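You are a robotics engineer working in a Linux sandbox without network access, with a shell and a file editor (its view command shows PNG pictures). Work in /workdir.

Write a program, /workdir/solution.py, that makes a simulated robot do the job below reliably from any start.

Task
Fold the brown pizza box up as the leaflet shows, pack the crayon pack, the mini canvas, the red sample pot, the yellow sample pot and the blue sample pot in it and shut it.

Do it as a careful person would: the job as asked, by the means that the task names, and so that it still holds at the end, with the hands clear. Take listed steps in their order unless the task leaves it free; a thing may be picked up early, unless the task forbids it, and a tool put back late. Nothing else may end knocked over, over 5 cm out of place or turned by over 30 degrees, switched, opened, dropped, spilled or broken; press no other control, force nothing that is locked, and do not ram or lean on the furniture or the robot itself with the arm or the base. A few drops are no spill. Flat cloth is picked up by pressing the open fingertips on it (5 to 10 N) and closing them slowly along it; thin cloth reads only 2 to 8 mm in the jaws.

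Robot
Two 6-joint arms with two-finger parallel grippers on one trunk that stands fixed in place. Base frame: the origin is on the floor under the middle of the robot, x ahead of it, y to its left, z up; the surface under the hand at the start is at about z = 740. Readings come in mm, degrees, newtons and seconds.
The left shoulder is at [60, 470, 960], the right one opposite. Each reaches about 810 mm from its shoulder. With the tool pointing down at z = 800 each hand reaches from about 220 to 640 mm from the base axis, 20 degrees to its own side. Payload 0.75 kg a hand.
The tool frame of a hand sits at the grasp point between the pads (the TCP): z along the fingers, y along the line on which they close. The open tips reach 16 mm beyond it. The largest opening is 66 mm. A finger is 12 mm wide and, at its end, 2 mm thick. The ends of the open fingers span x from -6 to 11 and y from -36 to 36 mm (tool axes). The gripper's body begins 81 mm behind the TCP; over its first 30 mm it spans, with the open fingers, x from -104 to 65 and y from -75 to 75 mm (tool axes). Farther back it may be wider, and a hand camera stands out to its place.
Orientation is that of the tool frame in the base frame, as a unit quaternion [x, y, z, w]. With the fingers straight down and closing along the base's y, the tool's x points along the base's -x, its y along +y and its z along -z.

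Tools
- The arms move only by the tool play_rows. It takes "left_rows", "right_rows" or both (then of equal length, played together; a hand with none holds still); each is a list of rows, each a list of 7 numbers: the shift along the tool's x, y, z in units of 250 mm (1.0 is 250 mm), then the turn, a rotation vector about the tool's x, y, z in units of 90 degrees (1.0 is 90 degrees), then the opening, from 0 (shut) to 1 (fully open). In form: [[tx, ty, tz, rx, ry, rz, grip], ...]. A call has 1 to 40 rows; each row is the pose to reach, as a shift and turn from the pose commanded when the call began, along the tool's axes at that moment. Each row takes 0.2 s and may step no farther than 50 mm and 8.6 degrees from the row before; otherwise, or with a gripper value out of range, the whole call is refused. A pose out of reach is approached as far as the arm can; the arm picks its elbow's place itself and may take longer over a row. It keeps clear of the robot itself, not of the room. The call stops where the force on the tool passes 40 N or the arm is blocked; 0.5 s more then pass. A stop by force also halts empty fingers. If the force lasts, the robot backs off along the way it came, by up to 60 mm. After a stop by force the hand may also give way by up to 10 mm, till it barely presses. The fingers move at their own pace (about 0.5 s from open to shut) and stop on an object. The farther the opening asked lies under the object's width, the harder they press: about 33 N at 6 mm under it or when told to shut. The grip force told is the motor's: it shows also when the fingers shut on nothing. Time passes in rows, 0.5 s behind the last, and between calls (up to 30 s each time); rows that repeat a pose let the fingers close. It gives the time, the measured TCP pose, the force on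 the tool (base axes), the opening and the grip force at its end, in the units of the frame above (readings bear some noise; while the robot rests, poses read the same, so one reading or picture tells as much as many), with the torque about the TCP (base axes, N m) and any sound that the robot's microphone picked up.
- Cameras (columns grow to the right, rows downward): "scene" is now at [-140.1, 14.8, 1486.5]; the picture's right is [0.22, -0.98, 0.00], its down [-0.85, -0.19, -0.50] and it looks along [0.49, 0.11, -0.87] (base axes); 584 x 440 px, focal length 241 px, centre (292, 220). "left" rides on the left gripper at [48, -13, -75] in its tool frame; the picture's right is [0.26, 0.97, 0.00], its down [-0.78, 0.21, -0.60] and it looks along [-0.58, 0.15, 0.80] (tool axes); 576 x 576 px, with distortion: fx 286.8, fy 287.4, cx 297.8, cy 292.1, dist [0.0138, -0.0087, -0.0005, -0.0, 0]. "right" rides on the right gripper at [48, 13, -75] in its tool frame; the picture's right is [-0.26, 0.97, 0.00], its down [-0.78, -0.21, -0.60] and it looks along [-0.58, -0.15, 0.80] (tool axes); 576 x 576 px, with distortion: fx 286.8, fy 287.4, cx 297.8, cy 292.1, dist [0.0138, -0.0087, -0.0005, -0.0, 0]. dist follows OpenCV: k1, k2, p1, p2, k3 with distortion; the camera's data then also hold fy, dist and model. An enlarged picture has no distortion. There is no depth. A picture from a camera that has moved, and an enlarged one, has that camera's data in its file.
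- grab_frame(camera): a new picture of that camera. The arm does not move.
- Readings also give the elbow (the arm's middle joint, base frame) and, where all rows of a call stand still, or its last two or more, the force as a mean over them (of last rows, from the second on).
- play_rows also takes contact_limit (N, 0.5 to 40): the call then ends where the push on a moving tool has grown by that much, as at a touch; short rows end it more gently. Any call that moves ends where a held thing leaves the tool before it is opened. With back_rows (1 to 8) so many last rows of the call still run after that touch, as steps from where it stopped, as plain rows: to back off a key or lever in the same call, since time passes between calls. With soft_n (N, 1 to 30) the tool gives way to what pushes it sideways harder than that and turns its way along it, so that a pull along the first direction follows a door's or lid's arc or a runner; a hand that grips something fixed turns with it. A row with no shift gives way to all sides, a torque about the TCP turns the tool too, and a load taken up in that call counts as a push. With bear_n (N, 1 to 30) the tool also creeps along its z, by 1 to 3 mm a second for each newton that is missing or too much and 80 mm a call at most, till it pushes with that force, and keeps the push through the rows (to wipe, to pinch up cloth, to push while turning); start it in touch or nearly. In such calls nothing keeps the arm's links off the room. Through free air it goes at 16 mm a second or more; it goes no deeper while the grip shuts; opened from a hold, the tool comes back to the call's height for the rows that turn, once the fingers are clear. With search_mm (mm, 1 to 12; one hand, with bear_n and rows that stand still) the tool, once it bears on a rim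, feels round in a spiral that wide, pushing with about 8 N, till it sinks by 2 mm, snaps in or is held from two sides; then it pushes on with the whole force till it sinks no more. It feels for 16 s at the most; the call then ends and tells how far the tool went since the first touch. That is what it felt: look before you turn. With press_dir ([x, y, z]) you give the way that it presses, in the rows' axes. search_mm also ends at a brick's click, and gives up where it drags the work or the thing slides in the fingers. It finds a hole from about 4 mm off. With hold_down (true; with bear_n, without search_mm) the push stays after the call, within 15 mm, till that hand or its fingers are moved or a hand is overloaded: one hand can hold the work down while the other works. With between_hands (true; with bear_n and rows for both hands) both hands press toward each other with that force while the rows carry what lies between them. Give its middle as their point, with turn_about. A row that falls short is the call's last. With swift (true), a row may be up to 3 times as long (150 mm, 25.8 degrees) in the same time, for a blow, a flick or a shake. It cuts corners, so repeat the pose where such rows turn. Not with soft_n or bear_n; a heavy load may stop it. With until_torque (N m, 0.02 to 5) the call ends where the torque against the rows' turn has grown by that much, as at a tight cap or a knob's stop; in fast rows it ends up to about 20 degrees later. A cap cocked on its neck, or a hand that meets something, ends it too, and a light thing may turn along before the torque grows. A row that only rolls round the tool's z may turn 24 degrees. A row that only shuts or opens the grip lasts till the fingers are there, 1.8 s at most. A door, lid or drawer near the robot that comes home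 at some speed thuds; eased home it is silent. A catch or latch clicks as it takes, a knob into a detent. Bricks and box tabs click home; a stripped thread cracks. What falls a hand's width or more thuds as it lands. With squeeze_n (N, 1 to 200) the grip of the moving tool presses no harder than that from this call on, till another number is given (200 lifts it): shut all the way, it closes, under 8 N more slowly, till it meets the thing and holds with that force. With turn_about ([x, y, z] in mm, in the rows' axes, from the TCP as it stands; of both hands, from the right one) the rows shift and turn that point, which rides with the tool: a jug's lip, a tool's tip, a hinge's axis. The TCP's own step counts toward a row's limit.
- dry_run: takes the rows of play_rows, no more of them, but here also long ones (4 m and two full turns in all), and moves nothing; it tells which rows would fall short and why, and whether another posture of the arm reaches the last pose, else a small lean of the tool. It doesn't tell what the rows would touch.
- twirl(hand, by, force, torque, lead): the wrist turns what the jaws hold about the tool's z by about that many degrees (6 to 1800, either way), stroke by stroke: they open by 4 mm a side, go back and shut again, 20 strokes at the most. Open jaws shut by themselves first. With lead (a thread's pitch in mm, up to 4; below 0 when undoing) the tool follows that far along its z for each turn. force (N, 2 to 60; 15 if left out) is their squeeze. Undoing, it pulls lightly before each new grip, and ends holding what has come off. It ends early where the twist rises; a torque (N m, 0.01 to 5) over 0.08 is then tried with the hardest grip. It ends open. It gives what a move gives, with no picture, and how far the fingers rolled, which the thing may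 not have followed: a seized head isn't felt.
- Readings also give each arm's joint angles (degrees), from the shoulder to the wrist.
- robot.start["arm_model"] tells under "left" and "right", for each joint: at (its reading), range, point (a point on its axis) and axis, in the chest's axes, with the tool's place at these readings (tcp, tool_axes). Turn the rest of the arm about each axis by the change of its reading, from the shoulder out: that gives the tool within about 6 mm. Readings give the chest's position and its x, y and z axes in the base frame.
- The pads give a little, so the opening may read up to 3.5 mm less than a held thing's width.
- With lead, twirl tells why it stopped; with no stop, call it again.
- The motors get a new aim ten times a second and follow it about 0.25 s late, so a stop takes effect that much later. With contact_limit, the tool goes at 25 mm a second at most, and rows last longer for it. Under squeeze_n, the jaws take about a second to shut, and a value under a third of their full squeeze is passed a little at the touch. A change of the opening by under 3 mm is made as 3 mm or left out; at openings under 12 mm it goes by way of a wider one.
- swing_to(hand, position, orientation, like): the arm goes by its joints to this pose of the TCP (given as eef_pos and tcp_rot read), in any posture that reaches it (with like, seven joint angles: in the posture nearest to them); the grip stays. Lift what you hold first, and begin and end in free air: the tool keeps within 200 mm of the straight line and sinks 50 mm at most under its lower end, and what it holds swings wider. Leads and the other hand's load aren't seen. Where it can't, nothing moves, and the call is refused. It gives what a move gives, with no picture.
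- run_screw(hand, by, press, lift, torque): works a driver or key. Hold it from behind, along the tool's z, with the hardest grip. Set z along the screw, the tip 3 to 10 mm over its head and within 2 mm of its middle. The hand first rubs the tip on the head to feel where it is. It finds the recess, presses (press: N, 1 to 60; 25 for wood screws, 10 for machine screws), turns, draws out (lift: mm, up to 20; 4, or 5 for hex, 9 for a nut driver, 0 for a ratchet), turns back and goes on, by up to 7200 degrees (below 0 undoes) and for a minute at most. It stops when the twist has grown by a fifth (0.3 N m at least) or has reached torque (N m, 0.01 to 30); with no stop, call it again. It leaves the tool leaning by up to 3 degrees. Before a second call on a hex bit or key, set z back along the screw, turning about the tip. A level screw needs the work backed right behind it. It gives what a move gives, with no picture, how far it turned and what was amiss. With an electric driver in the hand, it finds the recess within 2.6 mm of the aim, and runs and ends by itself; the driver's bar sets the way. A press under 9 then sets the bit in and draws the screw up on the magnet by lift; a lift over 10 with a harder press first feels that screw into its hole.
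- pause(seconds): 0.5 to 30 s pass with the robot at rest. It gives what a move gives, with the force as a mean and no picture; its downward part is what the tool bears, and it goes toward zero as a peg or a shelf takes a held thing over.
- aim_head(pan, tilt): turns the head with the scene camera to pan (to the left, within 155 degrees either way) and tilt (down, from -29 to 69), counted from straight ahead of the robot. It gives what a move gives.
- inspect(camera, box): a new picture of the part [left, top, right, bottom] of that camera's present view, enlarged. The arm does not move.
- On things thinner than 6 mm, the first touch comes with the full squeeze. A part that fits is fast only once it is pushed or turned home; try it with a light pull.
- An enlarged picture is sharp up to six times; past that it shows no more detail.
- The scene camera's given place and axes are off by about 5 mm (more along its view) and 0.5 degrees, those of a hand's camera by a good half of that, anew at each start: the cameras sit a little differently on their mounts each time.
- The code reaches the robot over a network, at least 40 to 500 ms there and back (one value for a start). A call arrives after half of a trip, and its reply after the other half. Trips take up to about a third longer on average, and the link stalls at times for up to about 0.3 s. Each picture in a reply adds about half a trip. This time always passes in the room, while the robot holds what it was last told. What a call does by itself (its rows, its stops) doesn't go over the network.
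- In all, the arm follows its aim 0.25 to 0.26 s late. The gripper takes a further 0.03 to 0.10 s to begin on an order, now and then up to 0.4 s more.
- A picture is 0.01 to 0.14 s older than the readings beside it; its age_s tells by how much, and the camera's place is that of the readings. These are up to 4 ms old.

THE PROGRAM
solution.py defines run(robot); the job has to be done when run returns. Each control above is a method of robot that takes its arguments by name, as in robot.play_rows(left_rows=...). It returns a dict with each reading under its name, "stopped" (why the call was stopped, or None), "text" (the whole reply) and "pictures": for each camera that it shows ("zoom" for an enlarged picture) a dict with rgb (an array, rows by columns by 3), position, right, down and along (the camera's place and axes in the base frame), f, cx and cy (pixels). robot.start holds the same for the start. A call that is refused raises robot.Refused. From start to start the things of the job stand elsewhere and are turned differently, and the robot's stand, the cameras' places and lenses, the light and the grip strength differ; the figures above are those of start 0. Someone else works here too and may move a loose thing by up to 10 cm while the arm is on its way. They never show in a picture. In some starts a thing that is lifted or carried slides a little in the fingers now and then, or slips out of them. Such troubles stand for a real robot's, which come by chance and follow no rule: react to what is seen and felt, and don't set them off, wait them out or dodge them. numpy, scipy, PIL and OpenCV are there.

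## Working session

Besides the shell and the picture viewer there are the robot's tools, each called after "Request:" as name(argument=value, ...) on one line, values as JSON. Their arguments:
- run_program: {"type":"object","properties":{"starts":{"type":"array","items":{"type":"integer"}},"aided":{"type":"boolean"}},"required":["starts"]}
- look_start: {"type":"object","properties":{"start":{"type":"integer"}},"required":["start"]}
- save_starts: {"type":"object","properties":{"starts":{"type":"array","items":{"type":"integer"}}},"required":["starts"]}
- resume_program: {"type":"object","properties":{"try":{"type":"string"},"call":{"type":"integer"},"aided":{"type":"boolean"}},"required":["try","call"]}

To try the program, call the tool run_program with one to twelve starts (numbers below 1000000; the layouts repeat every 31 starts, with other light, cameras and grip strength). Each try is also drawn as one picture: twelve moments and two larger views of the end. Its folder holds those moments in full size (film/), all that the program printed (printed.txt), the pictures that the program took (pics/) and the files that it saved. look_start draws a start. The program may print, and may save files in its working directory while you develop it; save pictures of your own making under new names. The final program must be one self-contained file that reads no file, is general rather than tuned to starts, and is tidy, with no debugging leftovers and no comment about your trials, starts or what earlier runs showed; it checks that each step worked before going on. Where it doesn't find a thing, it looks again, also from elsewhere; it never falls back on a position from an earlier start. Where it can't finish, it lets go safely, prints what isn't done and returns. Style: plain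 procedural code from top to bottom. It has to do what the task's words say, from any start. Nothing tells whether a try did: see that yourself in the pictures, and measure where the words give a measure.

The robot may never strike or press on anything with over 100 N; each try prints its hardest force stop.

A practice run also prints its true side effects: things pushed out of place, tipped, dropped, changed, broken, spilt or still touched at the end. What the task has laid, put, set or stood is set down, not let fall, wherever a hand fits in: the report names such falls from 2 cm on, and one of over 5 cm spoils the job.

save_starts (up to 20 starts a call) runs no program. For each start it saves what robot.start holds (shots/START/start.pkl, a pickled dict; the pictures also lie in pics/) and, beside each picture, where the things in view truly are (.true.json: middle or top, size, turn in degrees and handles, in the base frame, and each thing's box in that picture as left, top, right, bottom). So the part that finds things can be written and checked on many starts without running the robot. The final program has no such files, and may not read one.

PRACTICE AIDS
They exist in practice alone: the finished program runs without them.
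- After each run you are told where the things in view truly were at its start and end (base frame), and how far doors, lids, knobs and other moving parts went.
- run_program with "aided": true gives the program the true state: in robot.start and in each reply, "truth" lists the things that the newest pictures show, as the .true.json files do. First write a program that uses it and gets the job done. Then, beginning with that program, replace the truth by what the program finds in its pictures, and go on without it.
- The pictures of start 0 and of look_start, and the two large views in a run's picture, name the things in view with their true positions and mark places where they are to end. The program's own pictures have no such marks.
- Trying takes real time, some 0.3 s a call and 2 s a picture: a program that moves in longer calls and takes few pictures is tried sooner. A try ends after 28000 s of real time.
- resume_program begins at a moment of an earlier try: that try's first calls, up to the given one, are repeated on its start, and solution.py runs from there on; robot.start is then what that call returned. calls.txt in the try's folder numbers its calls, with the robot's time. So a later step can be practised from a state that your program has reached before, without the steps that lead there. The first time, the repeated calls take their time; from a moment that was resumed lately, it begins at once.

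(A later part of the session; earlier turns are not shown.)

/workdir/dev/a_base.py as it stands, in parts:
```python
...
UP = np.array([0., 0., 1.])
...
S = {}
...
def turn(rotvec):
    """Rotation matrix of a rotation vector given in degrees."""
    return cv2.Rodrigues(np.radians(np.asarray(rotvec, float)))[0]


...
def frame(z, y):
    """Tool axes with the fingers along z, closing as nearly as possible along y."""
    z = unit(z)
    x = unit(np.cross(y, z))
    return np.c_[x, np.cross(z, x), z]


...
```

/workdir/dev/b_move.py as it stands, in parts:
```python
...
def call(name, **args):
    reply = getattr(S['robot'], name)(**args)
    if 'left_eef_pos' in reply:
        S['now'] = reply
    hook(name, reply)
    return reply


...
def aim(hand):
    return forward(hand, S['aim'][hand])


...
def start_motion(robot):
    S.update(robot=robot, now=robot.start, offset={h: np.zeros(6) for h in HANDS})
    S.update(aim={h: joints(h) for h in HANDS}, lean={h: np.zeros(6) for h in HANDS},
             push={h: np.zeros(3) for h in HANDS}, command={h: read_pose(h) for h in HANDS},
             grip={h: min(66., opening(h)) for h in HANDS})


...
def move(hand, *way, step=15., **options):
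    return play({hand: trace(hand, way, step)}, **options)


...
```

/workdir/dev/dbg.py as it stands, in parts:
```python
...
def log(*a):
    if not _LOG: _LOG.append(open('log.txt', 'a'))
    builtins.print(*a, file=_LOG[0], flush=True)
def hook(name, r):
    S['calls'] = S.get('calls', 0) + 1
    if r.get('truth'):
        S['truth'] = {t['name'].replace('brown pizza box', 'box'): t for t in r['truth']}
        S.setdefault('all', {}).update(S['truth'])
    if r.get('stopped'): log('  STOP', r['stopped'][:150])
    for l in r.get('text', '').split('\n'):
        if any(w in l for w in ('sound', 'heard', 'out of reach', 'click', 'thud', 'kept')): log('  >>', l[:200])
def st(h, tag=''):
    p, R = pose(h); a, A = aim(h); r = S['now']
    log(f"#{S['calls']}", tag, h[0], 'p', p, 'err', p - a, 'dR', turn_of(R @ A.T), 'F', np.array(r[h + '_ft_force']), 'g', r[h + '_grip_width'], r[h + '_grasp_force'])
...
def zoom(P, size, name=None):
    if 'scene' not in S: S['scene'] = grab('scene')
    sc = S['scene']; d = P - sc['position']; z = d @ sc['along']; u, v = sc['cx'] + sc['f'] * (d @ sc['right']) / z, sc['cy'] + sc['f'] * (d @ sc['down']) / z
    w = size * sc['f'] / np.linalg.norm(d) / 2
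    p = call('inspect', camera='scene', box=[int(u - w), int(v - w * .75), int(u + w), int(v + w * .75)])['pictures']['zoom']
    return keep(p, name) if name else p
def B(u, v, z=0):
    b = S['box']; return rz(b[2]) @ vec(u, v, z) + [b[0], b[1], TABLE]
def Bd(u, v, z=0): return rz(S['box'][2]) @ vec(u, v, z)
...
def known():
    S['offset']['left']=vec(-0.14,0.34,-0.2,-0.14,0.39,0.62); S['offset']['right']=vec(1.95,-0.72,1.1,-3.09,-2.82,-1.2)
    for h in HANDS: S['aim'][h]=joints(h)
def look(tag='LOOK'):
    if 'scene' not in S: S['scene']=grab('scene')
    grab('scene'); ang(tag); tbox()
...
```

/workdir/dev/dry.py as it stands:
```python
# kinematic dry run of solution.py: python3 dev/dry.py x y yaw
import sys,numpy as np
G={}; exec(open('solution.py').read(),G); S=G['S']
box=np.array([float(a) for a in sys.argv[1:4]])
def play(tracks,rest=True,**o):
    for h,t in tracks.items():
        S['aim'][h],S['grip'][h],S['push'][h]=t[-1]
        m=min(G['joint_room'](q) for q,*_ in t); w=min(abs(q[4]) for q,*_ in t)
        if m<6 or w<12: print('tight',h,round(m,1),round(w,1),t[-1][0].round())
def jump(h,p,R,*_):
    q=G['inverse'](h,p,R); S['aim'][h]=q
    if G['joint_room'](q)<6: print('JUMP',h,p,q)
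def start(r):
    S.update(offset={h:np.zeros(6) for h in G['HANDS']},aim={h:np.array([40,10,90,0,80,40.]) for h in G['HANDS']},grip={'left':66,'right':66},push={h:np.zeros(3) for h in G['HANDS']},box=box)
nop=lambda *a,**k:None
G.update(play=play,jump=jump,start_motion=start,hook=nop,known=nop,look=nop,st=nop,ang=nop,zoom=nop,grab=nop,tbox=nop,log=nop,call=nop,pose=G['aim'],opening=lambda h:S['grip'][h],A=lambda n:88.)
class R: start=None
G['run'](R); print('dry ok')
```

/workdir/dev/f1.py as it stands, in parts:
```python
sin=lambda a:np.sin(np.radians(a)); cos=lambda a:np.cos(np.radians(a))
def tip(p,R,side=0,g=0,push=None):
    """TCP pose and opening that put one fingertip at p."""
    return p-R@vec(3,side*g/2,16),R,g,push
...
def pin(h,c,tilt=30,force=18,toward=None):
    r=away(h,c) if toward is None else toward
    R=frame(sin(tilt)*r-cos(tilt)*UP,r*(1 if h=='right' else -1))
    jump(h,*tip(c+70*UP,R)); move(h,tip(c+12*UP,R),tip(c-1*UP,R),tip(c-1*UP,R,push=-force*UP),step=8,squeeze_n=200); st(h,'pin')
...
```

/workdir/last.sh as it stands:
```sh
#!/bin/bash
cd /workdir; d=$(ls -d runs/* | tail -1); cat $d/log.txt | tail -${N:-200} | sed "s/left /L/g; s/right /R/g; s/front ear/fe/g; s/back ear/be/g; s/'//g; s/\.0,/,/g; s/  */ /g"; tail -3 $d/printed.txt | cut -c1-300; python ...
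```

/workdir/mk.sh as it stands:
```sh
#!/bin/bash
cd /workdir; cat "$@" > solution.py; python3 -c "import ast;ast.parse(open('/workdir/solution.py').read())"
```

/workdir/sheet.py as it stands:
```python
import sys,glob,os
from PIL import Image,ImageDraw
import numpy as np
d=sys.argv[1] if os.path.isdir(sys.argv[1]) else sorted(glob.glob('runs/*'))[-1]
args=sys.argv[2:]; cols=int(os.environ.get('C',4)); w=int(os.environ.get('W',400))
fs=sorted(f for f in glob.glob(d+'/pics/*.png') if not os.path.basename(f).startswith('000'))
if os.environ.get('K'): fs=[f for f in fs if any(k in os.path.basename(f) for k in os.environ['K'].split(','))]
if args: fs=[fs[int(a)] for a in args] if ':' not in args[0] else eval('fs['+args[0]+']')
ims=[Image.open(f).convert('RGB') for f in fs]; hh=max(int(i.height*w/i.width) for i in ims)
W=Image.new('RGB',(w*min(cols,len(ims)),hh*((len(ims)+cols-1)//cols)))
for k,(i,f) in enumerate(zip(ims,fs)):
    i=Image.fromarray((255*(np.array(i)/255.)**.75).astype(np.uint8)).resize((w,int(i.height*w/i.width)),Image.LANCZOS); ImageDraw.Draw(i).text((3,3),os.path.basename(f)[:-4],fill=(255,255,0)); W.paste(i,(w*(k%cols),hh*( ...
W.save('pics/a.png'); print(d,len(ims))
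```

```bash
cd /workdir; cat > dev/e10.py <<'E'
def ang(tag=''):
    T = S['all']; b = T.get('box')
    log(f"#{S['calls']}", tag, (b['centre'][:2], b['yaw'], b['tilt']), {k[4:]: t['now'] for k, t in T.items() if 'now' in t and any(w in k for w in WATCH)})
WATCH=('front wall','top','inner','front ear')
def run(robot):
    start_motion(robot); hook('',robot.start); known(); look()
    jump('left',aim('left')[0]+60*UP,aim('left')[1])
    pin('left',B(0,50),force=18,tilt=25,toward=Bd(0,-1)); look()
    h='right'; H=B(0,-94.6); n=Bd(0,1); L=106.4; s=1; N=9
    ax=np.cross(UP,n); R0=turn(ax*-4)@frame(-UP,s*n)
    def at(x,z,f=None,a=0): return tip(H+x*n+z*UP,turn(ax*a)@R0,-s,66,f)
    def arc(a,r,f=None): return at(-r*cos(a),r*sin(a),f,a*.5)
    jump(h,*at(-L-8,40)); move(h,at(-L-8,10),at(-L-8,-1,-2*UP),step=6)
    move(h,at(-L,-1,-2*UP+n),at(-L,-1,-2*UP+N*n),step=3); st(h,'edge'); ang()
    for a in(4,8,14,20,28):
        move(h,arc(a,L,N*(cos(a)*n-sin(a)*UP)+1.5*UP),step=4,rest=False); ang(a)
    st(h); zoom(H,350)
    move(h,at(-L-12,45,None,10),at(-L-12,70)); look(); zoom(H,350)
E
./mk.sh dev/a_base.py dev/b_move.py dev/dbg.py dev/f1.py dev/e10.py; python3 dev/dry.py 383 92 -9
```

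```text
dry ok
```

Request:
resume_program(try="runs/023_start1", call=259, aided=true)

```text
start 1: the program ran to its end; ended at 563 s after 18 calls; force stops 0; side effects: kit box is still touched; picture: runs/024_start1/film.png
truly, at the start (base frame, mm): brown pizza box middle [380.0, 59.0, 741.0], turned -8.0 degrees; crayon pack middle [418.0, -220.0, 748.0], turned -6.0 degrees; brown pizza box inside top [380.0, 60.0, 742.0], turned -8.0 degrees; mini canvas middle [317.0, -277.0, 748.0], turned -21.0 degrees; red sample pot middle [566.0, -125.0, 749.0], turned -114.0 degrees; yellow sample pot middle [537.0, -236.0, 749.0], turned -144.0 degrees; blue sample pot middle [608.0, -263.0, 749.0], turned -45.0 degrees; brown pizza box front wall middle [362.0, -61.0, 741.0], turned to -0.0 degrees (shut 90.0, open 0.0); brown pizza box left side middle [264.0, 76.0, 741.0], turned to -0.0 degrees (shut 90.0, open 0.0); brown pizza box wall top middle [358.0, -89.0, 741.0], turned to -0.0 degrees (shut 90.0, open 0.0); brown pizza box left front ear middle [246.0, -44.0, 741.0], turned to -0.0 degrees (shut 90.0, open 0.0); brown pizza box right side middle [495.0, 42.0, 741.0], turned to 0.0 degrees (shut 90.0, open 0.0); brown pizza box inner wall middle [354.0, -116.0, 741.0], turned to -0.0 degrees (shut 90.0, open 0.0); brown pizza box back wall middle [397.0, 178.0, 741.0], turned to -0.0 degrees (shut 90.0, open 0.0); brown pizza box right front ear middle [477.0, -78.0, 741.0], turned to -0.0 degrees (shut 90.0, open 0.0); brown pizza box left back ear middle [282.0, 195.0, 741.0], turned to 0.0 degrees (shut 90.0, open 0.0)
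truly, at the end (base frame, mm): brown pizza box middle [382.0, 95.0, 741.0], turned -9.0 degrees; crayon pack middle [418.0, -220.0, 748.0], turned -6.0 degrees; brown pizza box inside top [382.0, 96.0, 742.0], turned -9.0 degrees; mini canvas middle [317.0, -277.0, 748.0], turned -21.0 degrees; red sample pot middle [566.0, -125.0, 749.0], turned -114.0 degrees; yellow sample pot middle [537.0, -236.0, 749.0], turned -144.0 degrees; blue sample pot middle [608.0, -263.0, 749.0], turned -45.0 degrees; brown pizza box back wall middle [401.0, 214.0, 741.0], turned to 0.2 degrees (shut 90.0, open 0.0); brown pizza box left back ear middle [332.0, 197.0, 769.0], turned to 87.9 degrees (shut 90.0, open 0.0); brown pizza box inner wall middle [354.0, -80.0, 742.0], turned to -1.0 degrees (shut 90.0, open 0.0); brown pizza box wall top middle [358.0, -53.0, 742.0], turned to -0.4 degrees (shut 90.0, open 0.0); brown pizza box front wall middle [363.0, -25.0, 741.0], turned to 0.8 degrees (shut 90.0, open 0.0); brown pizza box right side middle [475.0, 80.0, 767.0], turned to 84.2 degrees (shut 90.0, open 0.0); brown pizza box left side middle [290.0, 109.0, 767.0], turned to 84.5 degrees (shut 90.0, open 0.0); brown pizza box right front ear middle [431.0, -7.0, 770.0], turned to 88.9 degrees (shut 90.0, open 0.0); brown pizza box left front ear middle [304.0, 14.0, 769.0], turned to 89.8 degrees (shut 90.0, open 0.0)
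truly, parts that move: brown pizza box front wall turns from 90 (shut) to 0 (open) degrees: -0 at the start, -0 to 5.6 on the way, 0.8 at the end; brown pizza box left side turns from 90 (shut) to 0 (open) degrees: -0 at the start, -0 to 87.8 on the way, 84.5 at the end; brown pizza box wall top turns from 90 (shut) to 0 (open) degrees: -0 at the start, -0.4 to 15.1 on the way, -0.4 at the end; brown pizza box left front ear turns from 90 (shut) to 0 (open) degrees: -0 at the start, -13 to 155.8 on the way, 89.8 at the end; brown pizza box right side turns from 90 (shut) to 0 (open) degrees: 0 at the start, 0 to 88.8 on the way, 84.2 at the end; brown pizza box inner wall turns from 90 (shut) to 0 (open) degrees: -0 at the start, -1 to 14.8 on the way, -1 at the end; brown pizza box back wall turns from 90 (shut) to 0 (open) degrees: -0 at the start, -0 to 0.2 on the way, 0.2 at the end; brown pizza box right front ear turns from 90 (shut) to 0 (open) degrees: -0 at the start, -5.8 to 155.1 on the way, 88.9 at the end
```

```bash
cd /workdir; K=zoom C=2 W=584 ./last.sh
```

```text
#3 LOOK ([383, 92.0], -9, 0) {Lfe: 89.9, front wall: 0.1, wall top: -0, inner wall: -0, Rfe: 89.0}
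#6 pin l p [393.6 146.4 753.9] err [-1.3 -1.2 0.4] dR [-0.2 0.2 -0. ] F [-4. 3.1 21.3] g 0.0 25.7
#7 LOOK ([381, 94.0], -9, 0) {Lfe: 89.8, front wall: 0, wall top: -0, inner wall: -0, Rfe: 88.9}
#10 edge r p [356.4 -74.8 758.6] err [-1.1 -1.2 1.3] dR [-0.6 0.1 0.3] F [ -3.6 -12.9 1. ] g 65.4 5.6
#10 ([381, 94.0], -9, 0) {Lfe: 89.8, front wall: 0, wall top: -0, inner wall: -0, Rfe: 88.9}
#11 4 ([382, 94.0], -9, 0) {Lfe: 89.8, front wall: 2.8, wall top: 1.2, inner wall: 1, Rfe: 88.9}
#12 8 ([382, 94.0], -9, 0) {Lfe: 89.8, front wall: -0, wall top: 8.9, inner wall: 9.1, Rfe: 88.9}
#13 14 ([382, 95.0], -9, 0) {Lfe: 89.8, front wall: 1.5, wall top: 13.8, inner wall: 13.6, Rfe: 88.9}
#14 20 ([382, 95.0], -9, 0) {Lfe: 89.8, front wall: 5.6, wall top: 15.1, inner wall: 14.8, Rfe: 88.9}
#15 28 ([382, 95.0], -9, 0) {Lfe: 89.8, front wall: 0.8, wall top: -0.4, inner wall: -1, Rfe: 88.9}
#15 r p [354.7 -50. 799.3] err [-5.3 7.8 -0.7] dR [ 1. -0.2 0.4] F [-4.6 -6.2 -0.2] g 63.5 0.1
#18 LOOK ([382, 95.0], -9, 0) {Lfe: 89.8, front wall: 0.8, wall top: -0.4, inner wall: -1, Rfe: 88.9}
runs/024_start1 3
277 563.4 s inspect
```

```bash
cd /workdir; cat > dev/f2.py <<'E'
WATCH=('front wall','top','inner','front ear')
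def ang(tag=''):
    T = S['all']; b = T.get('box')
    log(f"#{S['calls']}", tag, (b['centre'][:2], b['yaw'], b['tilt']), {k[4:]: t['now'] for k, t in T.items() if 'now' in t and any(w in k for w in WATCH)})
E
cat > dev/e10.py <<'E'
def run(robot):
    start_motion(robot); hook('',robot.start); known(); look()
    jump('left',aim('left')[0]+60*UP,aim('left')[1])
    pin('left',B(0,50),force=18,tilt=25,toward=Bd(0,-1)); look()
    h='right'; H=B(0,-149); n=Bd(0,1); L=52; s=1; N=10
    ax=np.cross(UP,n); R0=turn(ax*-4)@frame(-UP,s*n)
    def at(x,z,f=None,a=0): return tip(H+x*n+z*UP,turn(ax*a)@R0,-s,66,f)
    def arc(a,r,f=None): return at(-r*cos(a),r*sin(a),f,min(a*.5,12))
    jump(h,*at(-L-8,40)); move(h,at(-L-8,10),at(-L-8,-1,-2*UP),step=6)
    move(h,at(-L,-1,-2*UP+n),at(-L,-1,-2*UP+N*n),step=3); st(h,'edge'); ang()
    for a in(8,16,26,38,50):
        move(h,arc(a,L,N*(cos(a)*n-sin(a)*UP)+1.5*UP),step=4,rest=False); ang(a)
    st(h)
    for x,z in((-20,45),(0,52),(20,60),(40,65)):
        move(h,at(x,z),step=6); ang((x,z))
    st(h); zoom(H,350)
    move(h,at(-30,65),at(-60,110)); look(); zoom(H,350)
    # stage 2
    H=B(0,-94.6)
    def two(x,z,g,t,f=None): return tip(H+x*n+z*UP,turn(ax*-t)@frame(-UP,s*n),-s,g,f)
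    jump(h,*two(-110,70,0,45)); move(h,two(-110,70,0,45),two(-95,30,0,45))
    for w in((-60,40,0,45),(-30,45,0,45),(-3,42,0,45),(-1,35,30,45),(-1,28,50,45),(-1,22,60,50),(-1,22,45,50),(-1,22,30,40),(-1,20,20,25),(-1,18,12,10),(-1,18,3,0)):
        move(h,two(*w),step=6); ang(w); 
        if w[2] in(50,30,3): st(h); zoom(H,300)
    move(h,two(-10,18,25,0),two(-10,80,25,0)); look(); zoom(B(0,0),400)
E
./mk.sh dev/a_base.py dev/b_move.py dev/dbg.py dev/f1.py dev/f2.py dev/e10.py; python3 dev/dry.py 383 92 -9
```

```text
dry ok
```

Request:
resume_program(try="runs/023_start1", call=259, aided=true)

```text
start 1: the program ran to its end; ended at 601 s after 42 calls; force stops 0; side effects: kit box is still touched; picture: runs/025_start1/film.png
truly, at the start (base frame, mm): brown pizza box middle [380.0, 59.0, 741.0], turned -8.0 degrees; crayon pack middle [418.0, -220.0, 748.0], turned -6.0 degrees; brown pizza box inside top [380.0, 60.0, 742.0], turned -8.0 degrees; mini canvas middle [317.0, -277.0, 748.0], turned -21.0 degrees; red sample pot middle [566.0, -125.0, 749.0], turned -114.0 degrees; yellow sample pot middle [537.0, -236.0, 749.0], turned -144.0 degrees; blue sample pot middle [608.0, -263.0, 749.0], turned -45.0 degrees; brown pizza box front wall middle [362.0, -61.0, 741.0], turned to -0.0 degrees (shut 90.0, open 0.0); brown pizza box left side middle [264.0, 76.0, 741.0], turned to -0.0 degrees (shut 90.0, open 0.0); brown pizza box wall top middle [358.0, -89.0, 741.0], turned to -0.0 degrees (shut 90.0, open 0.0); brown pizza box left front ear middle [246.0, -44.0, 741.0], turned to -0.0 degrees (shut 90.0, open 0.0); brown pizza box right side middle [495.0, 42.0, 741.0], turned to 0.0 degrees (shut 90.0, open 0.0); brown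 pizza box inner wall middle [354.0, -116.0, 741.0], turned to -0.0 degrees (shut 90.0, open 0.0); brown pizza box back wall middle [397.0, 178.0, 741.0], turned to -0.0 degrees (shut 90.0, open 0.0); brown pizza box right front ear middle [477.0, -78.0, 741.0], turned to -0.0 degrees (shut 90.0, open 0.0); brown pizza box left back ear middle [282.0, 195.0, 741.0], turned to 0.0 degrees (shut 90.0, open 0.0)
truly, at the end (base frame, mm): brown pizza box middle [383.0, 94.0, 741.0], turned -9.0 degrees; crayon pack middle [418.0, -220.0, 748.0], turned -6.0 degrees; brown pizza box inside top [383.0, 95.0, 742.0], turned -9.0 degrees; mini canvas middle [317.0, -277.0, 748.0], turned -21.0 degrees; red sample pot middle [566.0, -125.0, 749.0], turned -114.0 degrees; yellow sample pot middle [537.0, -236.0, 749.0], turned -144.0 degrees; blue sample pot middle [608.0, -263.0, 749.0], turned -45.0 degrees; brown pizza box back wall middle [402.0, 213.0, 741.0], turned to 0.2 degrees (shut 90.0, open 0.0); brown pizza box right back ear middle [463.0, 175.0, 769.0], turned to 89.4 degrees (shut 90.0, open 0.0); brown pizza box left back ear middle [333.0, 197.0, 769.0], turned to 87.9 degrees (shut 90.0, open 0.0); brown pizza box right front ear middle [432.0, -8.0, 770.0], turned to 88.9 degrees (shut 90.0, open 0.0); brown pizza box left front ear middle [305.0, 13.0, 769.0], turned to 89.8 degrees (shut 90.0, open 0.0); brown pizza box front wall middle [363.0, -25.0, 741.0], turned to 0.0 degrees (shut 90.0, open 0.0); brown pizza box right side middle [475.0, 79.0, 767.0], turned to 84.2 degrees (shut 90.0, open 0.0); brown pizza box wall top middle [359.0, -53.0, 741.0], turned to -0.7 degrees (shut 90.0, open 0.0); brown pizza box left side middle [291.0, 109.0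, 767.0], turned to 84.5 degrees (shut 90.0, open 0.0)
truly, parts that move: brown pizza box front wall turns from 90 (shut) to 0 (open) degrees: -0 at the start, -0.1 to 1.7 on the way, 0 at the end; brown pizza box left side turns from 90 (shut) to 0 (open) degrees: -0 at the start, -0 to 84.5 on the way, 84.5 at the end; brown pizza box wall top turns from 90 (shut) to 0 (open) degrees: -0 at the start, -0.7 to 14.6 on the way, -0.7 at the end; brown pizza box left front ear turns from 90 (shut) to 0 (open) degrees: -0 at the start, -0 to 89.9 on the way, 89.8 at the end; brown pizza box right side turns from 90 (shut) to 0 (open) degrees: 0 at the start, 0 to 84.2 on the way, 84.2 at the end; brown pizza box inner wall turns from 90 (shut) to 0 (open) degrees: -0 at the start, -0 to 29.8 on the way, 10.8 at the end; brown pizza box back wall turns from 90 (shut) to 0 (open) degrees: -0 at the start, -0 to 0.2 on the way, 0.2 at the end; brown pizza box right front ear turns from 90 (shut) to 0 (open) degrees: -0 at the start, -0 to 89 on the way, 88.9 at the end
```

```bash
cd /workdir; K=zoom C=3 W=450 ./last.sh
```

```text
#3 LOOK ([383, 92.0], -9, 0) {Lfe: 89.9, front wall: 0.1, wall top: -0, inner wall: -0, Rfe: 89.0}
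#6 pin l p [393.4 146.7 753.4] err [-1.5 -0.9 -0.1] dR [ 0.1 0.1 -0.1] F [-3.2 2.7 19. ] g 0.0 25.7
#7 LOOK ([381, 93.0], -9, 0) {Lfe: 89.8, front wall: 0.1, wall top: -0, inner wall: -0, Rfe: 88.9}
#10 edge r p [356.7 -75.4 758.6] err [-0.8 -0.8 1.4] dR [-0.5 0.1 -0. ] F [ -3.4 -12.8 0.8] g 65.4 5.4
#10 ([382, 93.0], -9, 0) {Lfe: 89.8, front wall: 0, wall top: -0, inner wall: -0, Rfe: 88.9}
#11 8 ([382, 94.0], -9, 0) {Lfe: 89.8, front wall: 1.7, wall top: 2, inner wall: 1.8, Rfe: 88.9}
#12 16 ([382, 94.0], -9, 0) {Lfe: 89.8, front wall: -0, wall top: 7.6, inner wall: 7.8, Rfe: 88.9}
#13 26 ([382, 94.0], -9, 0) {Lfe: 89.8, front wall: -0, wall top: 11.5, inner wall: 11.7, Rfe: 88.9}
#14 38 ([382, 94.0], -9, 0) {Lfe: 89.8, front wall: -0, wall top: 14.6, inner wall: 15.9, Rfe: 88.9}
#15 50 ([382, 94.0], -9, 0) {Lfe: 89.8, front wall: -0.1, wall top: 13.8, inner wall: 29.8, Rfe: 88.9}
#15 r p [360.8 -57.1 786.9] err [-0.1 -3.9 -4.2] dR [-0.8 0.4 -0. ] F [ -7.3 -16.3 8. ] g 65.4 5.6
#16 (-20, 45) ([382, 94.0], -9, 0) {Lfe: 89.8, front wall: 0, wall top: -0.7, inner wall: 10.8, Rfe: 88.9}
#17 (0, 52) ([383, 94.0], -9, 0) {Lfe: 89.8, front wall: 0, wall top: -0.7, inner wall: 10.8, Rfe: 88.9}
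#18 (20, 60) ([383, 94.0], -9, 0) {Lfe: 89.8, front wall: 0, wall top: -0.7, inner wall: 10.8, Rfe: 88.9}
#19 (40, 65) ([383, 94.0], -9, 0) {Lfe: 89.8, front wall: 0, wall top: -0.7, inner wall: 10.8, Rfe: 88.9}
#19 r p [370.3 17.3 825.1] err [-1.6 1. 1.8] dR [ 0.2 -0.1 0.1] F [1.3 1.9 0.2] g 63.5 0.1
#22 LOOK ([383, 94.0], -9, 0) {Lfe: 89.8, front wall: 0, wall top: -0.7, inner wall: 10.8, Rfe: 88.9}
#26 (-60, 40, 0, 45) ([383, 94.0], -9, 0) {Lfe: 89.8, front wall: 0, wall top: -0.7, inner wall: 10.8, Rfe: 88.9}
#27 (-30, 45, 0, 45) ([383, 94.0], -9, 0) {Lfe: 89.8, front wall: 0, wall top: -0.7, inner wall: 10.8, Rfe: 88.9}
#28 (-3, 42, 0, 45) ([383, 94.0], -9, 0) {Lfe: 89.8, front wall: 0, wall top: -0.7, inner wall: 10.8, Rfe: 88.9}
#29 (-1, 35, 30, 45) ([383, 94.0], -9, 0) {Lfe: 89.8, front wall: 0, wall top: -0.7, inner wall: 10.8, Rfe: 88.9}
#29 r p [371. -1.7 796.2] err [ 0.1 -0.2 -0.8] dR [-0.1 0.2 -0. ] F [ 0.1 1.3 -1.1] g 29.8 0.0
#31 (-1, 28, 50, 45) ([383, 94.0], -9, 0) {Lfe: 89.8, front wall: 0, wall top: -0.7, inner wall: 10.8, Rfe: 88.9}
#31 r p [371.5 4.4 795.3] err [-0.5 -1. -1.7] dR [-0.1 0.2 0.2] F [ 0.2 -0.8 -0.7] g 49.6 0.2
#33 (-1, 22, 60, 50) ([383, 94.0], -9, 0) {Lfe: 89.8, front wall: 0, wall top: -0.7, inner wall: 10.8, Rfe: 88.9}
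#34 (-1, 22, 45, 50) ([383, 94.0], -9, 0) {Lfe: 89.8, front wall: 0, wall top: -0.7, inner wall: 10.8, Rfe: 88.9}
#35 (-1, 22, 30, 40) ([383, 94.0], -9, 0) {Lfe: 89.8, front wall: 0, wall top: -0.7, inner wall: 10.8, Rfe: 88.9}
#35 r p [370. 0.2 784. ] err [-1.2 -0.1 0.1] dR [ 0.2 -0.1 -0.2] F [0.1 1.2 0.2] g 29.4 0.2
#37 (-1, 20, 20, 25) ([383, 94.0], -9, 0) {Lfe: 89.8, front wall: 0, wall top: -0.7, inner wall: 10.8, Rfe: 88.9}
#38 (-1, 18, 12, 10) ([383, 94.0], -9, 0) {Lfe: 89.8, front wall: 0, wall top: -0.7, inner wall: 10.8, Rfe: 88.9}
#39 (-1, 18, 3, 0) ([383, 94.0], -9, 0) {Lfe: 89.8, front wall: 0, wall top: -0.7, inner wall: 10.8, Rfe: 88.9}
#39 r p [372.8 0.5 775.6] err [ 1.5 -0.1 1.6] dR [ 0.3 -0.1 -0.1] F [1.7 2.7 0. ] g 2.8 0.0
#42 LOOK ([383, 94.0], -9, 0) {Lfe: 89.8, front wall: 0, wall top: -0.7, inner wall: 10.8, Rfe: 88.9}
runs/025_start1 8
301 601.4 s inspect
```

```bash
cd /workdir; cat > dev/e10.py <<'E'
def run(robot):
    start_motion(robot); hook('',robot.start); known(); look()
    jump('left',aim('left')[0]+60*UP,aim('left')[1])
    pin('left',B(0,50),force=18,tilt=25,toward=Bd(0,-1)); look()
    h='right'; H=B(0,-94.6); n=Bd(0,1); L=105.5; s=1; N=4
    ax=np.cross(UP,n)
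    def two(x,z,g,t,f=None): return tip(H+x*n+z*UP,turn(ax*-t)@frame(-UP,s*n),-s,g,f)
    def arc(a,r,f=None): return two(-r*cos(a),r*sin(a),66,15,f)
    jump(h,*two(-L-8,40,66,15)); move(h,two(-L-8,10,66,15),two(-L-8,-1,66,15,-2*UP),step=6)
    move(h,two(-L+2,-1,66,15,-2*UP+n),two(-L+2,-1,66,15,-2*UP+N*n),step=3); st(h,'edge'); ang()
    for a,r in((8,L-2),(16,L-3),(26,L-5),(38,L-10),(50,L-18),(65,85),(80,85),(92,85)):
        move(h,arc(a,r,N*(cos(a)*n-sin(a)*UP)*(a<45)),step=6,rest=False); ang(a)
    st(h); zoom(H,350)
    for x,z in((15,80),(28,68),(36,52)):
        move(h,two(x,z,66,15),step=6); ang((x,z))
    st(h); zoom(H,350)
    move(h,two(20,75,66,15),two(-20,85,66,15),two(-60,95,66,15),two(-60,130,66,15)); look(); zoom(H,350)
    jump(h,*two(-90,110,0,45)); move(h,two(-90,110,40,45),two(-80,35,40,45))
    for w in((-40,35,50,45),(-20,30,55,45),(-1,28,60,45),(-1,22,60,50),(-1,22,45,50),(-1,22,30,40),(-1,20,20,25),(-1,18,12,10),(-1,18,3,0)):
        move(h,two(*w),step=6); ang(w); 
        if w[2] in(45,20,3): st(h); zoom(H,300)
    move(h,two(-10,18,25,0),two(-10,80,25,0)); look(); zoom(B(0,0),400)
E
./mk.sh dev/a_base.py dev/b_move.py dev/dbg.py dev/f1.py dev/f2.py dev/e10.py; python3 dev/dry.py 383 92 -9
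```

```text
dry ok
```

Request:
resume_program(try="runs/025_start1", call=281, aided=true)

```text
start 1: the program ran to its end; ended at 629 s after 42 calls; force stops 0; side effects: kit box is still touched; kit box inner is still touched; picture: runs/026_start1/film.png
truly, at the start (base frame, mm): brown pizza box middle [380.0, 59.0, 741.0], turned -8.0 degrees; crayon pack middle [418.0, -220.0, 748.0], turned -6.0 degrees; brown pizza box inside top [380.0, 60.0, 742.0], turned -8.0 degrees; mini canvas middle [317.0, -277.0, 748.0], turned -21.0 degrees; red sample pot middle [566.0, -125.0, 749.0], turned -114.0 degrees; yellow sample pot middle [537.0, -236.0, 749.0], turned -144.0 degrees; blue sample pot middle [608.0, -263.0, 749.0], turned -45.0 degrees; brown pizza box front wall middle [362.0, -61.0, 741.0], turned to -0.0 degrees (shut 90.0, open 0.0); brown pizza box left side middle [264.0, 76.0, 741.0], turned to -0.0 degrees (shut 90.0, open 0.0); brown pizza box wall top middle [358.0, -89.0, 741.0], turned to -0.0 degrees (shut 90.0, open 0.0); brown pizza box left front ear middle [246.0, -44.0, 741.0], turned to -0.0 degrees (shut 90.0, open 0.0); brown pizza box right side middle [495.0, 42.0, 741.0], turned to 0.0 degrees (shut 90.0, open 0.0); brown pizza box inner wall middle [354.0, -116.0, 741.0], turned to -0.0 degrees (shut 90.0, open 0.0); brown pizza box back wall middle [397.0, 178.0, 741.0], turned to -0.0 degrees (shut 90.0, open 0.0); brown pizza box right front ear middle [477.0, -78.0, 741.0], turned to -0.0 degrees (shut 90.0, open 0.0); brown pizza box left back ear middle [282.0, 195.0, 741.0], turned to 0.0 degrees (shut 90.0, open 0.0)
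truly, at the end (base frame, mm): brown pizza box middle [383.0, 101.0, 741.0], turned -9.0 degrees; crayon pack middle [418.0, -220.0, 748.0], turned -6.0 degrees; brown pizza box inside top [384.0, 102.0, 742.0], turned -9.0 degrees; mini canvas middle [317.0, -277.0, 748.0], turned -21.0 degrees; red sample pot middle [566.0, -125.0, 749.0], turned -114.0 degrees; yellow sample pot middle [537.0, -236.0, 749.0], turned -144.0 degrees; blue sample pot middle [608.0, -263.0, 749.0], turned -45.0 degrees; brown pizza box inner wall middle [369.0, 12.0, 817.0], turned to 48.5 degrees (shut 90.0, open 0.0); brown pizza box wall top middle [367.0, -4.0, 794.0], turned to 1.9 degrees (shut 90.0, open 0.0); brown pizza box back wall middle [402.0, 220.0, 741.0], turned to 0.0 degrees (shut 90.0, open 0.0); brown pizza box front wall middle [368.0, 2.0, 767.0], turned to 78.3 degrees (shut 90.0, open 0.0); brown pizza box right back ear middle [468.0, 181.0, 773.0], turned to 89.2 degrees (shut 90.0, open 0.0); brown pizza box left back ear middle [327.0, 204.0, 773.0], turned to 87.6 degrees (shut 90.0, open 0.0); brown pizza box right front ear middle [438.0, -2.0, 774.0], turned to 89.0 degrees (shut 90.0, open 0.0); brown pizza box left front ear middle [300.0, 20.0, 774.0], turned to 89.9 degrees (shut 90.0, open 0.0); brown pizza box right side middle [480.0, 86.0, 766.0], turned to 74.3 degrees (shut 90.0, open 0.0)
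truly, parts that move: brown pizza box front wall turns from 90 (shut) to 0 (open) degrees: -0 at the start, -0.1 to 97.5 on the way, 78.3 at the end; brown pizza box left side turns from 90 (shut) to 0 (open) degrees: -0 at the start, -0 to 84.5 on the way, 74.4 at the end; brown pizza box wall top turns from 90 (shut) to 0 (open) degrees: -0 at the start, -0.7 to 14.8 on the way, 1.9 at the end; brown pizza box left front ear turns from 90 (shut) to 0 (open) degrees: -0 at the start, -0 to 128.4 on the way, 89.9 at the end; brown pizza box right side turns from 90 (shut) to 0 (open) degrees: 0 at the start, 0 to 84.2 on the way, 74.3 at the end; brown pizza box inner wall turns from 90 (shut) to 0 (open) degrees: -0 at the start, -0 to 85.3 on the way, 48.5 at the end; brown pizza box back wall turns from 90 (shut) to 0 (open) degrees: -0 at the start, -0 to 0.2 on the way, 0 at the end; brown pizza box right front ear turns from 90 (shut) to 0 (open) degrees: -0 at the start, -0 to 128.4 on the way, 89 at the end
```

```bash
cd /workdir; K=zoom C=3 W=450 ./last.sh
```

```text
#3 LOOK ([383, 94.0], -9, 0) {inner wall: 10.8, wall top: -0.7, front wall: 0, Rfe: 88.9, Lfe: 89.8}
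#6 pin l p [393.5 148.8 754.1] err [-1.3 -0.8 0.6] dR [-0. 0.3 0.1] F [-2.2 2.1 21.5] g 0.0 25.7
#7 LOOK ([381, 96.0], -9, 0) {inner wall: 10.8, wall top: -0.7, front wall: 0.1, Rfe: 88.8, Lfe: 89.7}
#10 edge r p [357.4 -75.3 764.9] err [ 0. -2.6 1.9] dR [-0.5 0.2 0.2] F [-2.2 -9. 4.4] g 65.1 4.1
#10 ([381, 96.0], -9, 0) {inner wall: 10.8, wall top: -0.6, front wall: -0, Rfe: 88.8, Lfe: 89.7}
#11 8 ([381, 96.0], -9, 0) {inner wall: 20.5, wall top: 4.5, front wall: -0, Rfe: 88.8, Lfe: 89.7}
#12 16 ([381, 96.0], -9, 0) {inner wall: 23, wall top: 6.8, front wall: 5.8, Rfe: 88.8, Lfe: 89.7}
#13 26 ([381, 96.0], -9, 0) {inner wall: 25, wall top: 8.7, front wall: 12.5, Rfe: 88.8, Lfe: 89.7}
#14 38 ([381, 96.0], -9, 0) {inner wall: 34.1, wall top: 13.9, front wall: 16.9, Rfe: 88.8, Lfe: 89.7}
#15 50 ([381, 96.0], -9, 0) {inner wall: 45, wall top: 14.8, front wall: 23.7, Rfe: 88.8, Lfe: 89.7}
#16 65 ([381, 96.0], -9, 0) {inner wall: 52.2, wall top: 14.8, front wall: 36.3, Rfe: 88.8, Lfe: 89.7}
#17 80 ([381, 96.0], -9, 0) {inner wall: 51.9, wall top: 12.8, front wall: 52.9, Rfe: 88.8, Lfe: 89.7}
#18 92 ([381, 96.0], -9, 0) {inner wall: 50.2, wall top: 11.5, front wall: 66, Rfe: 88.8, Lfe: 89.7}
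#18 r p [373.7 31.2 850.8] err [-0.3 -1.2 1.8] dR [ 0. -0.1 0.1] F [-5.7 -8.7 0.8] g 63.9 0.0
#20 (15, 80) ([381, 96.0], -9, 0) {inner wall: 51.6, wall top: 11.1, front wall: 74.6, Rfe: 88.8, Lfe: 89.7}
#21 (28, 68) ([381, 96.0], -9, 0) {inner wall: 67.1, wall top: 11.2, front wall: 79.4, Rfe: 88.8, Lfe: 89.7}
#22 (36, 52) ([381, 96.0], -9, 0) {inner wall: 85.3, wall top: 10.2, front wall: 83.6, Rfe: 88.8, Lfe: 89.7}
#22 r p [379.1 64.7 823.4] err [ 0. -0.3 7.4] dR [ 0.4 -0.3 -0.1] F [-5.4 -6.3 0.7] g 63.5 0.2
#25 LOOK ([381, 96.0], -9, 0) {inner wall: 44.6, wall top: 1.5, front wall: 41.8, Rfe: 88.8, Lfe: 89.7}
#29 (-40, 35, 50, 45) ([381, 96.0], -9, 0) {inner wall: 52.2, wall top: 2.5, front wall: 75.7, Rfe: 88.8, Lfe: 89.7}
#30 (-20, 30, 55, 45) ([381, 96.0], -9, 0) {inner wall: 58.3, wall top: 3.7, front wall: 88.8, Rfe: 89.4, Lfe: 89.9}
#31 (-1, 28, 60, 45) ([381, 96.0], -9, 0) {inner wall: 68, wall top: 6, front wall: 90.3, Rfe: 90.2, Lfe: 90.2}
#32 (-1, 22, 60, 50) ([381, 96.0], -9, 0) {inner wall: 67.4, wall top: 5.1, front wall: 92.2, Rfe: 109, Lfe: 110.3}
#33 (-1, 22, 45, 50) ([382, 97.0], -9, 0) {inner wall: 70.8, wall top: 6.3, front wall: 95.9, Rfe: 116.7, Lfe: 117.3}
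#33 r p [373.9 3. 792.7] err [ 4.5 -0.3 3.2] dR [ 0.4 -0.1 -0.5] F [ 1.3 -0.1 1.3] g 45.6 0.4
 STOP stopped in row 7 (Rhand): the held thing Lthe tool; the commanded pose is now the measured one
#35 (-1, 22, 30, 40) ([382, 97.0], -9, 0) {inner wall: 70, wall top: 7.3, front wall: 96.4, Rfe: 119.9, Lfe: 119.9}
#36 (-1, 20, 20, 25) ([383, 98.0], -9, 0) {inner wall: 69.4, wall top: 9.8, front wall: 96.8, Rfe: 121.9, Lfe: 121.9}
#36 r p [377.7 9.9 808.7] err [ 8.3 6.5 30. ] dR [ 2.4 -1.8 -0.6] F [-2.3 -6.4 12.2] g 22.0 5.6
#38 (-1, 18, 12, 10) ([383, 101.0], -9, 0) {inner wall: 70.2, wall top: 9.9, front wall: 97.5, Rfe: 125.8, Lfe: 125.8}
#39 (-1, 18, 3, 0) ([383, 101.0], -9, 0) {inner wall: 74.2, wall top: 9.5, front wall: 96.2, Rfe: 128.4, Lfe: 128.4}
#39 r p [378.9 15.8 815.3] err [ 9.6 13.2 41.3] dR [ 4. -2.7 -0.3] F [ 0.4 0. 13.6] g 5.6 7.4
#42 LOOK ([383, 101.0], -9, 0) {inner wall: 48.5, wall top: 1.9, front wall: 78.1, Rfe: 89, Lfe: 89.9}
runs/026_start1 8
323 628.5 s inspect
```

View /workdir/pics/a.png

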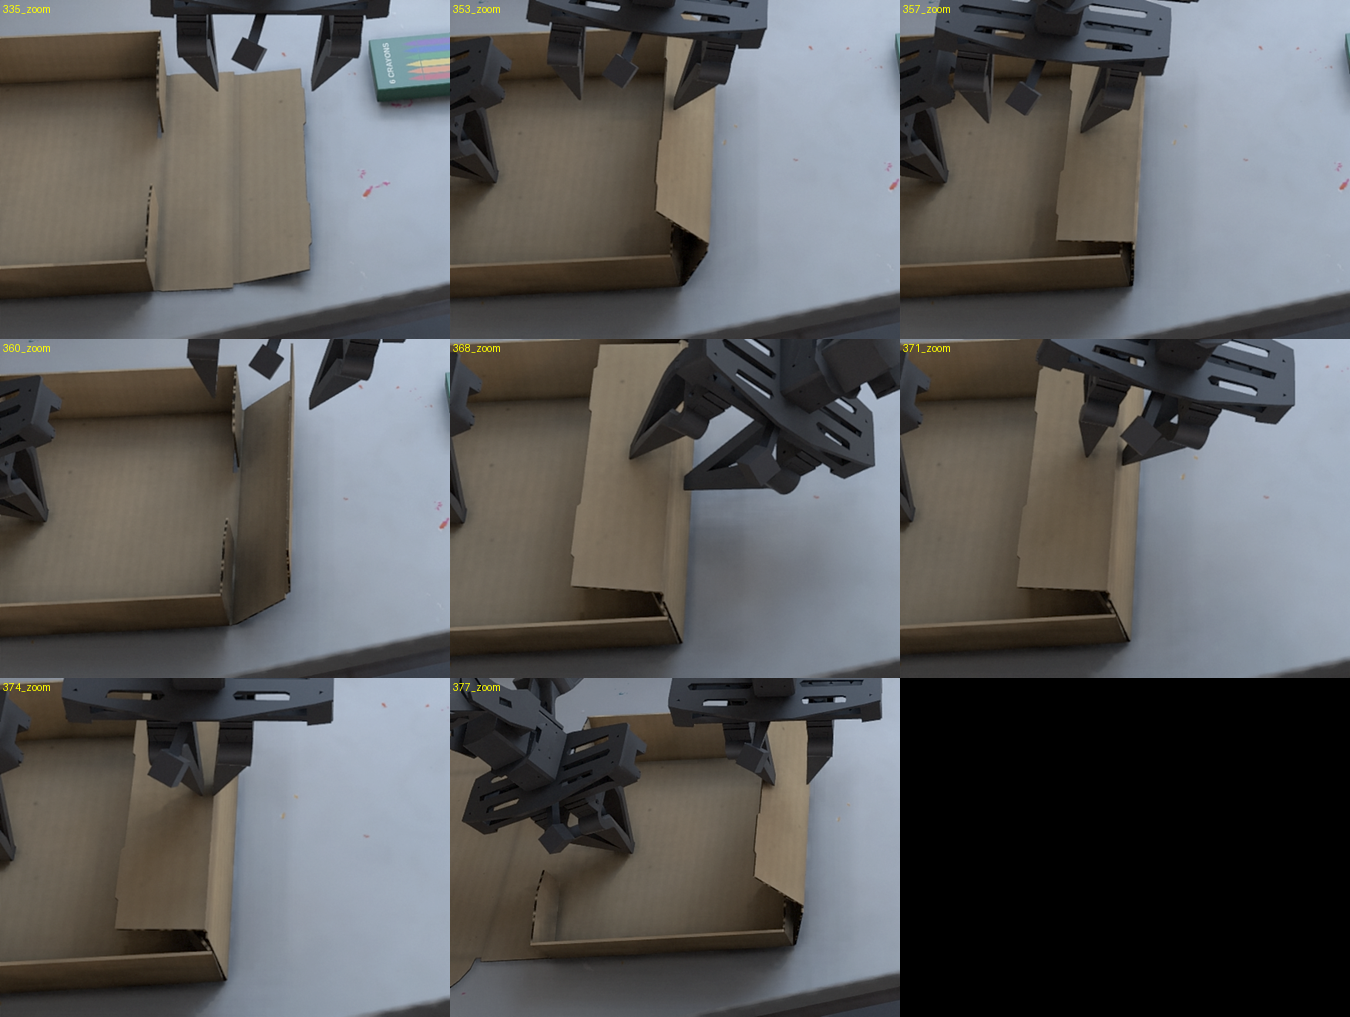

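```bash
cd /workdir; cat > dev/e10.py <<'E'
WATCH=WATCH+('side',)
def run(robot):
    start_motion(robot); hook('',robot.start); known(); look()
    jump('left',aim('left')[0]+60*UP,aim('left')[1])
    pin('left',B(0,50),force=18,tilt=25,toward=Bd(0,-1)); look()
    h='right'; H=B(0,-94.6); n=Bd(0,1); L=105.5; s=1; N=4
    ax=np.cross(UP,n)
    def two(x,z,g,t,f=None): return tip(H+x*n+z*UP,turn(ax*-t)@frame(-UP,s*n),-s,g,f)
    def inn(x,z,g,t,f=None): return tip(H+x*n+z*UP,turn(ax*-t)@frame(-UP,s*n),s,g,f)
    def arc(a,r,f=None): return two(-r*cos(a),r*sin(a),66,15,f)
    jump(h,*two(-L-8,40,66,15)); move(h,two(-L-8,10,66,15),two(-L-8,-1,66,15,-2*UP),step=6)
    move(h,two(-L+2,-1,66,15,-2*UP+n),two(-L+2,-1,66,15,-2*UP+N*n),step=3); st(h,'edge'); ang()
    for a,r in((8,L-1),(16,L-1),(26,L-3),(38,L-6),(50,L-12)):
        move(h,arc(a,r,N*(cos(a)*n-sin(a)*UP)*(a<45)),step=6,rest=False); ang(a)
    for x,z in((-50,55),(-38,40),(-20,38),(-2,38)):
        move(h,two(x,z,66,15),step=6); ang((x,z))
    st(h); call('pause',seconds=2); zoom(H,350)
    move(h,two(-40,45,66,15),two(-60,110,66,15)); look(); zoom(H,350)
    move(h,inn(-65,125,30,20),inn(-65,80,30,20))
    for w in((-30,82,30,20),(0,84,30,20),(18,78,40,20),(29,66,50,20),(34,52,55,20),(33,40,48,15),(26,28,38,10),(17,20,24,5),(11,17,14,0),(5,17,3,0)):
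        move(h,inn(*w),step=6); ang(w); st(h)
        if w[2] in(55,38,3): zoom(H,300)
    move(h,inn(15,18,25,0)); move(h,inn(15,80,25,0)); look(); zoom(B(0,0),400)
E
./mk.sh dev/a_base.py dev/b_move.py dev/dbg.py dev/f1.py dev/f2.py dev/e10.py; python3 dev/dry.py 383 92 -9
```

```text
dry ok
```

Request:
resume_program(try="runs/025_start1", call=281, aided=true)

```text
start 1: the program ran to its end; ended at 625 s after 41 calls; force stops 0; side effects: kit box is still touched; kit box inner is still touched; picture: runs/027_start1/film.png
truly, at the start (base frame, mm): brown pizza box middle [380.0, 59.0, 741.0], turned -8.0 degrees; crayon pack middle [418.0, -220.0, 748.0], turned -6.0 degrees; brown pizza box inside top [380.0, 60.0, 742.0], turned -8.0 degrees; mini canvas middle [317.0, -277.0, 748.0], turned -21.0 degrees; red sample pot middle [566.0, -125.0, 749.0], turned -114.0 degrees; yellow sample pot middle [537.0, -236.0, 749.0], turned -144.0 degrees; blue sample pot middle [608.0, -263.0, 749.0], turned -45.0 degrees; brown pizza box front wall middle [362.0, -61.0, 741.0], turned to -0.0 degrees (shut 90.0, open 0.0); brown pizza box left side middle [264.0, 76.0, 741.0], turned to -0.0 degrees (shut 90.0, open 0.0); brown pizza box wall top middle [358.0, -89.0, 741.0], turned to -0.0 degrees (shut 90.0, open 0.0); brown pizza box left front ear middle [246.0, -44.0, 741.0], turned to -0.0 degrees (shut 90.0, open 0.0); brown pizza box right side middle [495.0, 42.0, 741.0], turned to 0.0 degrees (shut 90.0, open 0.0); brown pizza box inner wall middle [354.0, -116.0, 741.0], turned to -0.0 degrees (shut 90.0, open 0.0); brown pizza box back wall middle [397.0, 178.0, 741.0], turned to -0.0 degrees (shut 90.0, open 0.0); brown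 pizza box right front ear middle [477.0, -78.0, 741.0], turned to -0.0 degrees (shut 90.0, open 0.0); brown pizza box left back ear middle [282.0, 195.0, 741.0], turned to 0.0 degrees (shut 90.0, open 0.0)
truly, at the end (base frame, mm): brown pizza box middle [382.0, 95.0, 741.0], turned -9.0 degrees; crayon pack middle [418.0, -220.0, 748.0], turned -6.0 degrees; brown pizza box inside top [382.0, 96.0, 742.0], turned -9.0 degrees; mini canvas middle [317.0, -277.0, 748.0], turned -21.0 degrees; red sample pot middle [566.0, -125.0, 749.0], turned -114.0 degrees; yellow sample pot middle [537.0, -236.0, 749.0], turned -144.0 degrees; blue sample pot middle [608.0, -263.0, 749.0], turned -45.0 degrees; brown pizza box inner wall middle [364.0, -10.0, 822.0], turned to 13.2 degrees (shut 90.0, open 0.0); brown pizza box wall top middle [364.0, -11.0, 794.0], turned to 1.6 degrees (shut 90.0, open 0.0); brown pizza box back wall middle [401.0, 214.0, 741.0], turned to 0.2 degrees (shut 90.0, open 0.0); brown pizza box front wall middle [365.0, -4.0, 766.0], turned to 76.7 degrees (shut 90.0, open 0.0); brown pizza box right back ear middle [462.0, 176.0, 769.0], turned to 89.4 degrees (shut 90.0, open 0.0); brown pizza box left back ear middle [332.0, 198.0, 769.0], turned to 87.8 degrees (shut 90.0, open 0.0); brown pizza box right front ear middle [430.0, -7.0, 770.0], turned to 89.0 degrees (shut 90.0, open 0.0); brown pizza box left front ear middle [303.0, 14.0, 769.0], turned to 89.7 degrees (shut 90.0, open 0.0); brown pizza box right side middle [474.0, 80.0, 767.0], turned to 84.1 degrees (shut 90.0, open 0.0)
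truly, parts that move: brown pizza box front wall turns from 90 (shut) to 0 (open) degrees: -0 at the start, -0 to 89.6 on the way, 76.7 at the end; brown pizza box left side turns from 90 (shut) to 0 (open) degrees: -0 at the start, -0 to 84.5 on the way, 84.5 at the end; brown pizza box wall top turns from 90 (shut) to 0 (open) degrees: -0 at the start, -2.4 to 12.3 on the way, 1.6 at the end; brown pizza box left front ear turns from 90 (shut) to 0 (open) degrees: -0 at the start, -0 to 89.7 on the way, 89.7 at the end; brown pizza box right side turns from 90 (shut) to 0 (open) degrees: 0 at the start, 0 to 84.2 on the way, 84.1 at the end; brown pizza box inner wall turns from 90 (shut) to 0 (open) degrees: -0 at the start, -0 to 31.3 on the way, 13.2 at the end; brown pizza box back wall turns from 90 (shut) to 0 (open) degrees: -0 at the start, -0 to 0.2 on the way, 0.2 at the end; brown pizza box right front ear turns from 90 (shut) to 0 (open) degrees: -0 at the start, -0 to 89.6 on the way, 89 at the end
```

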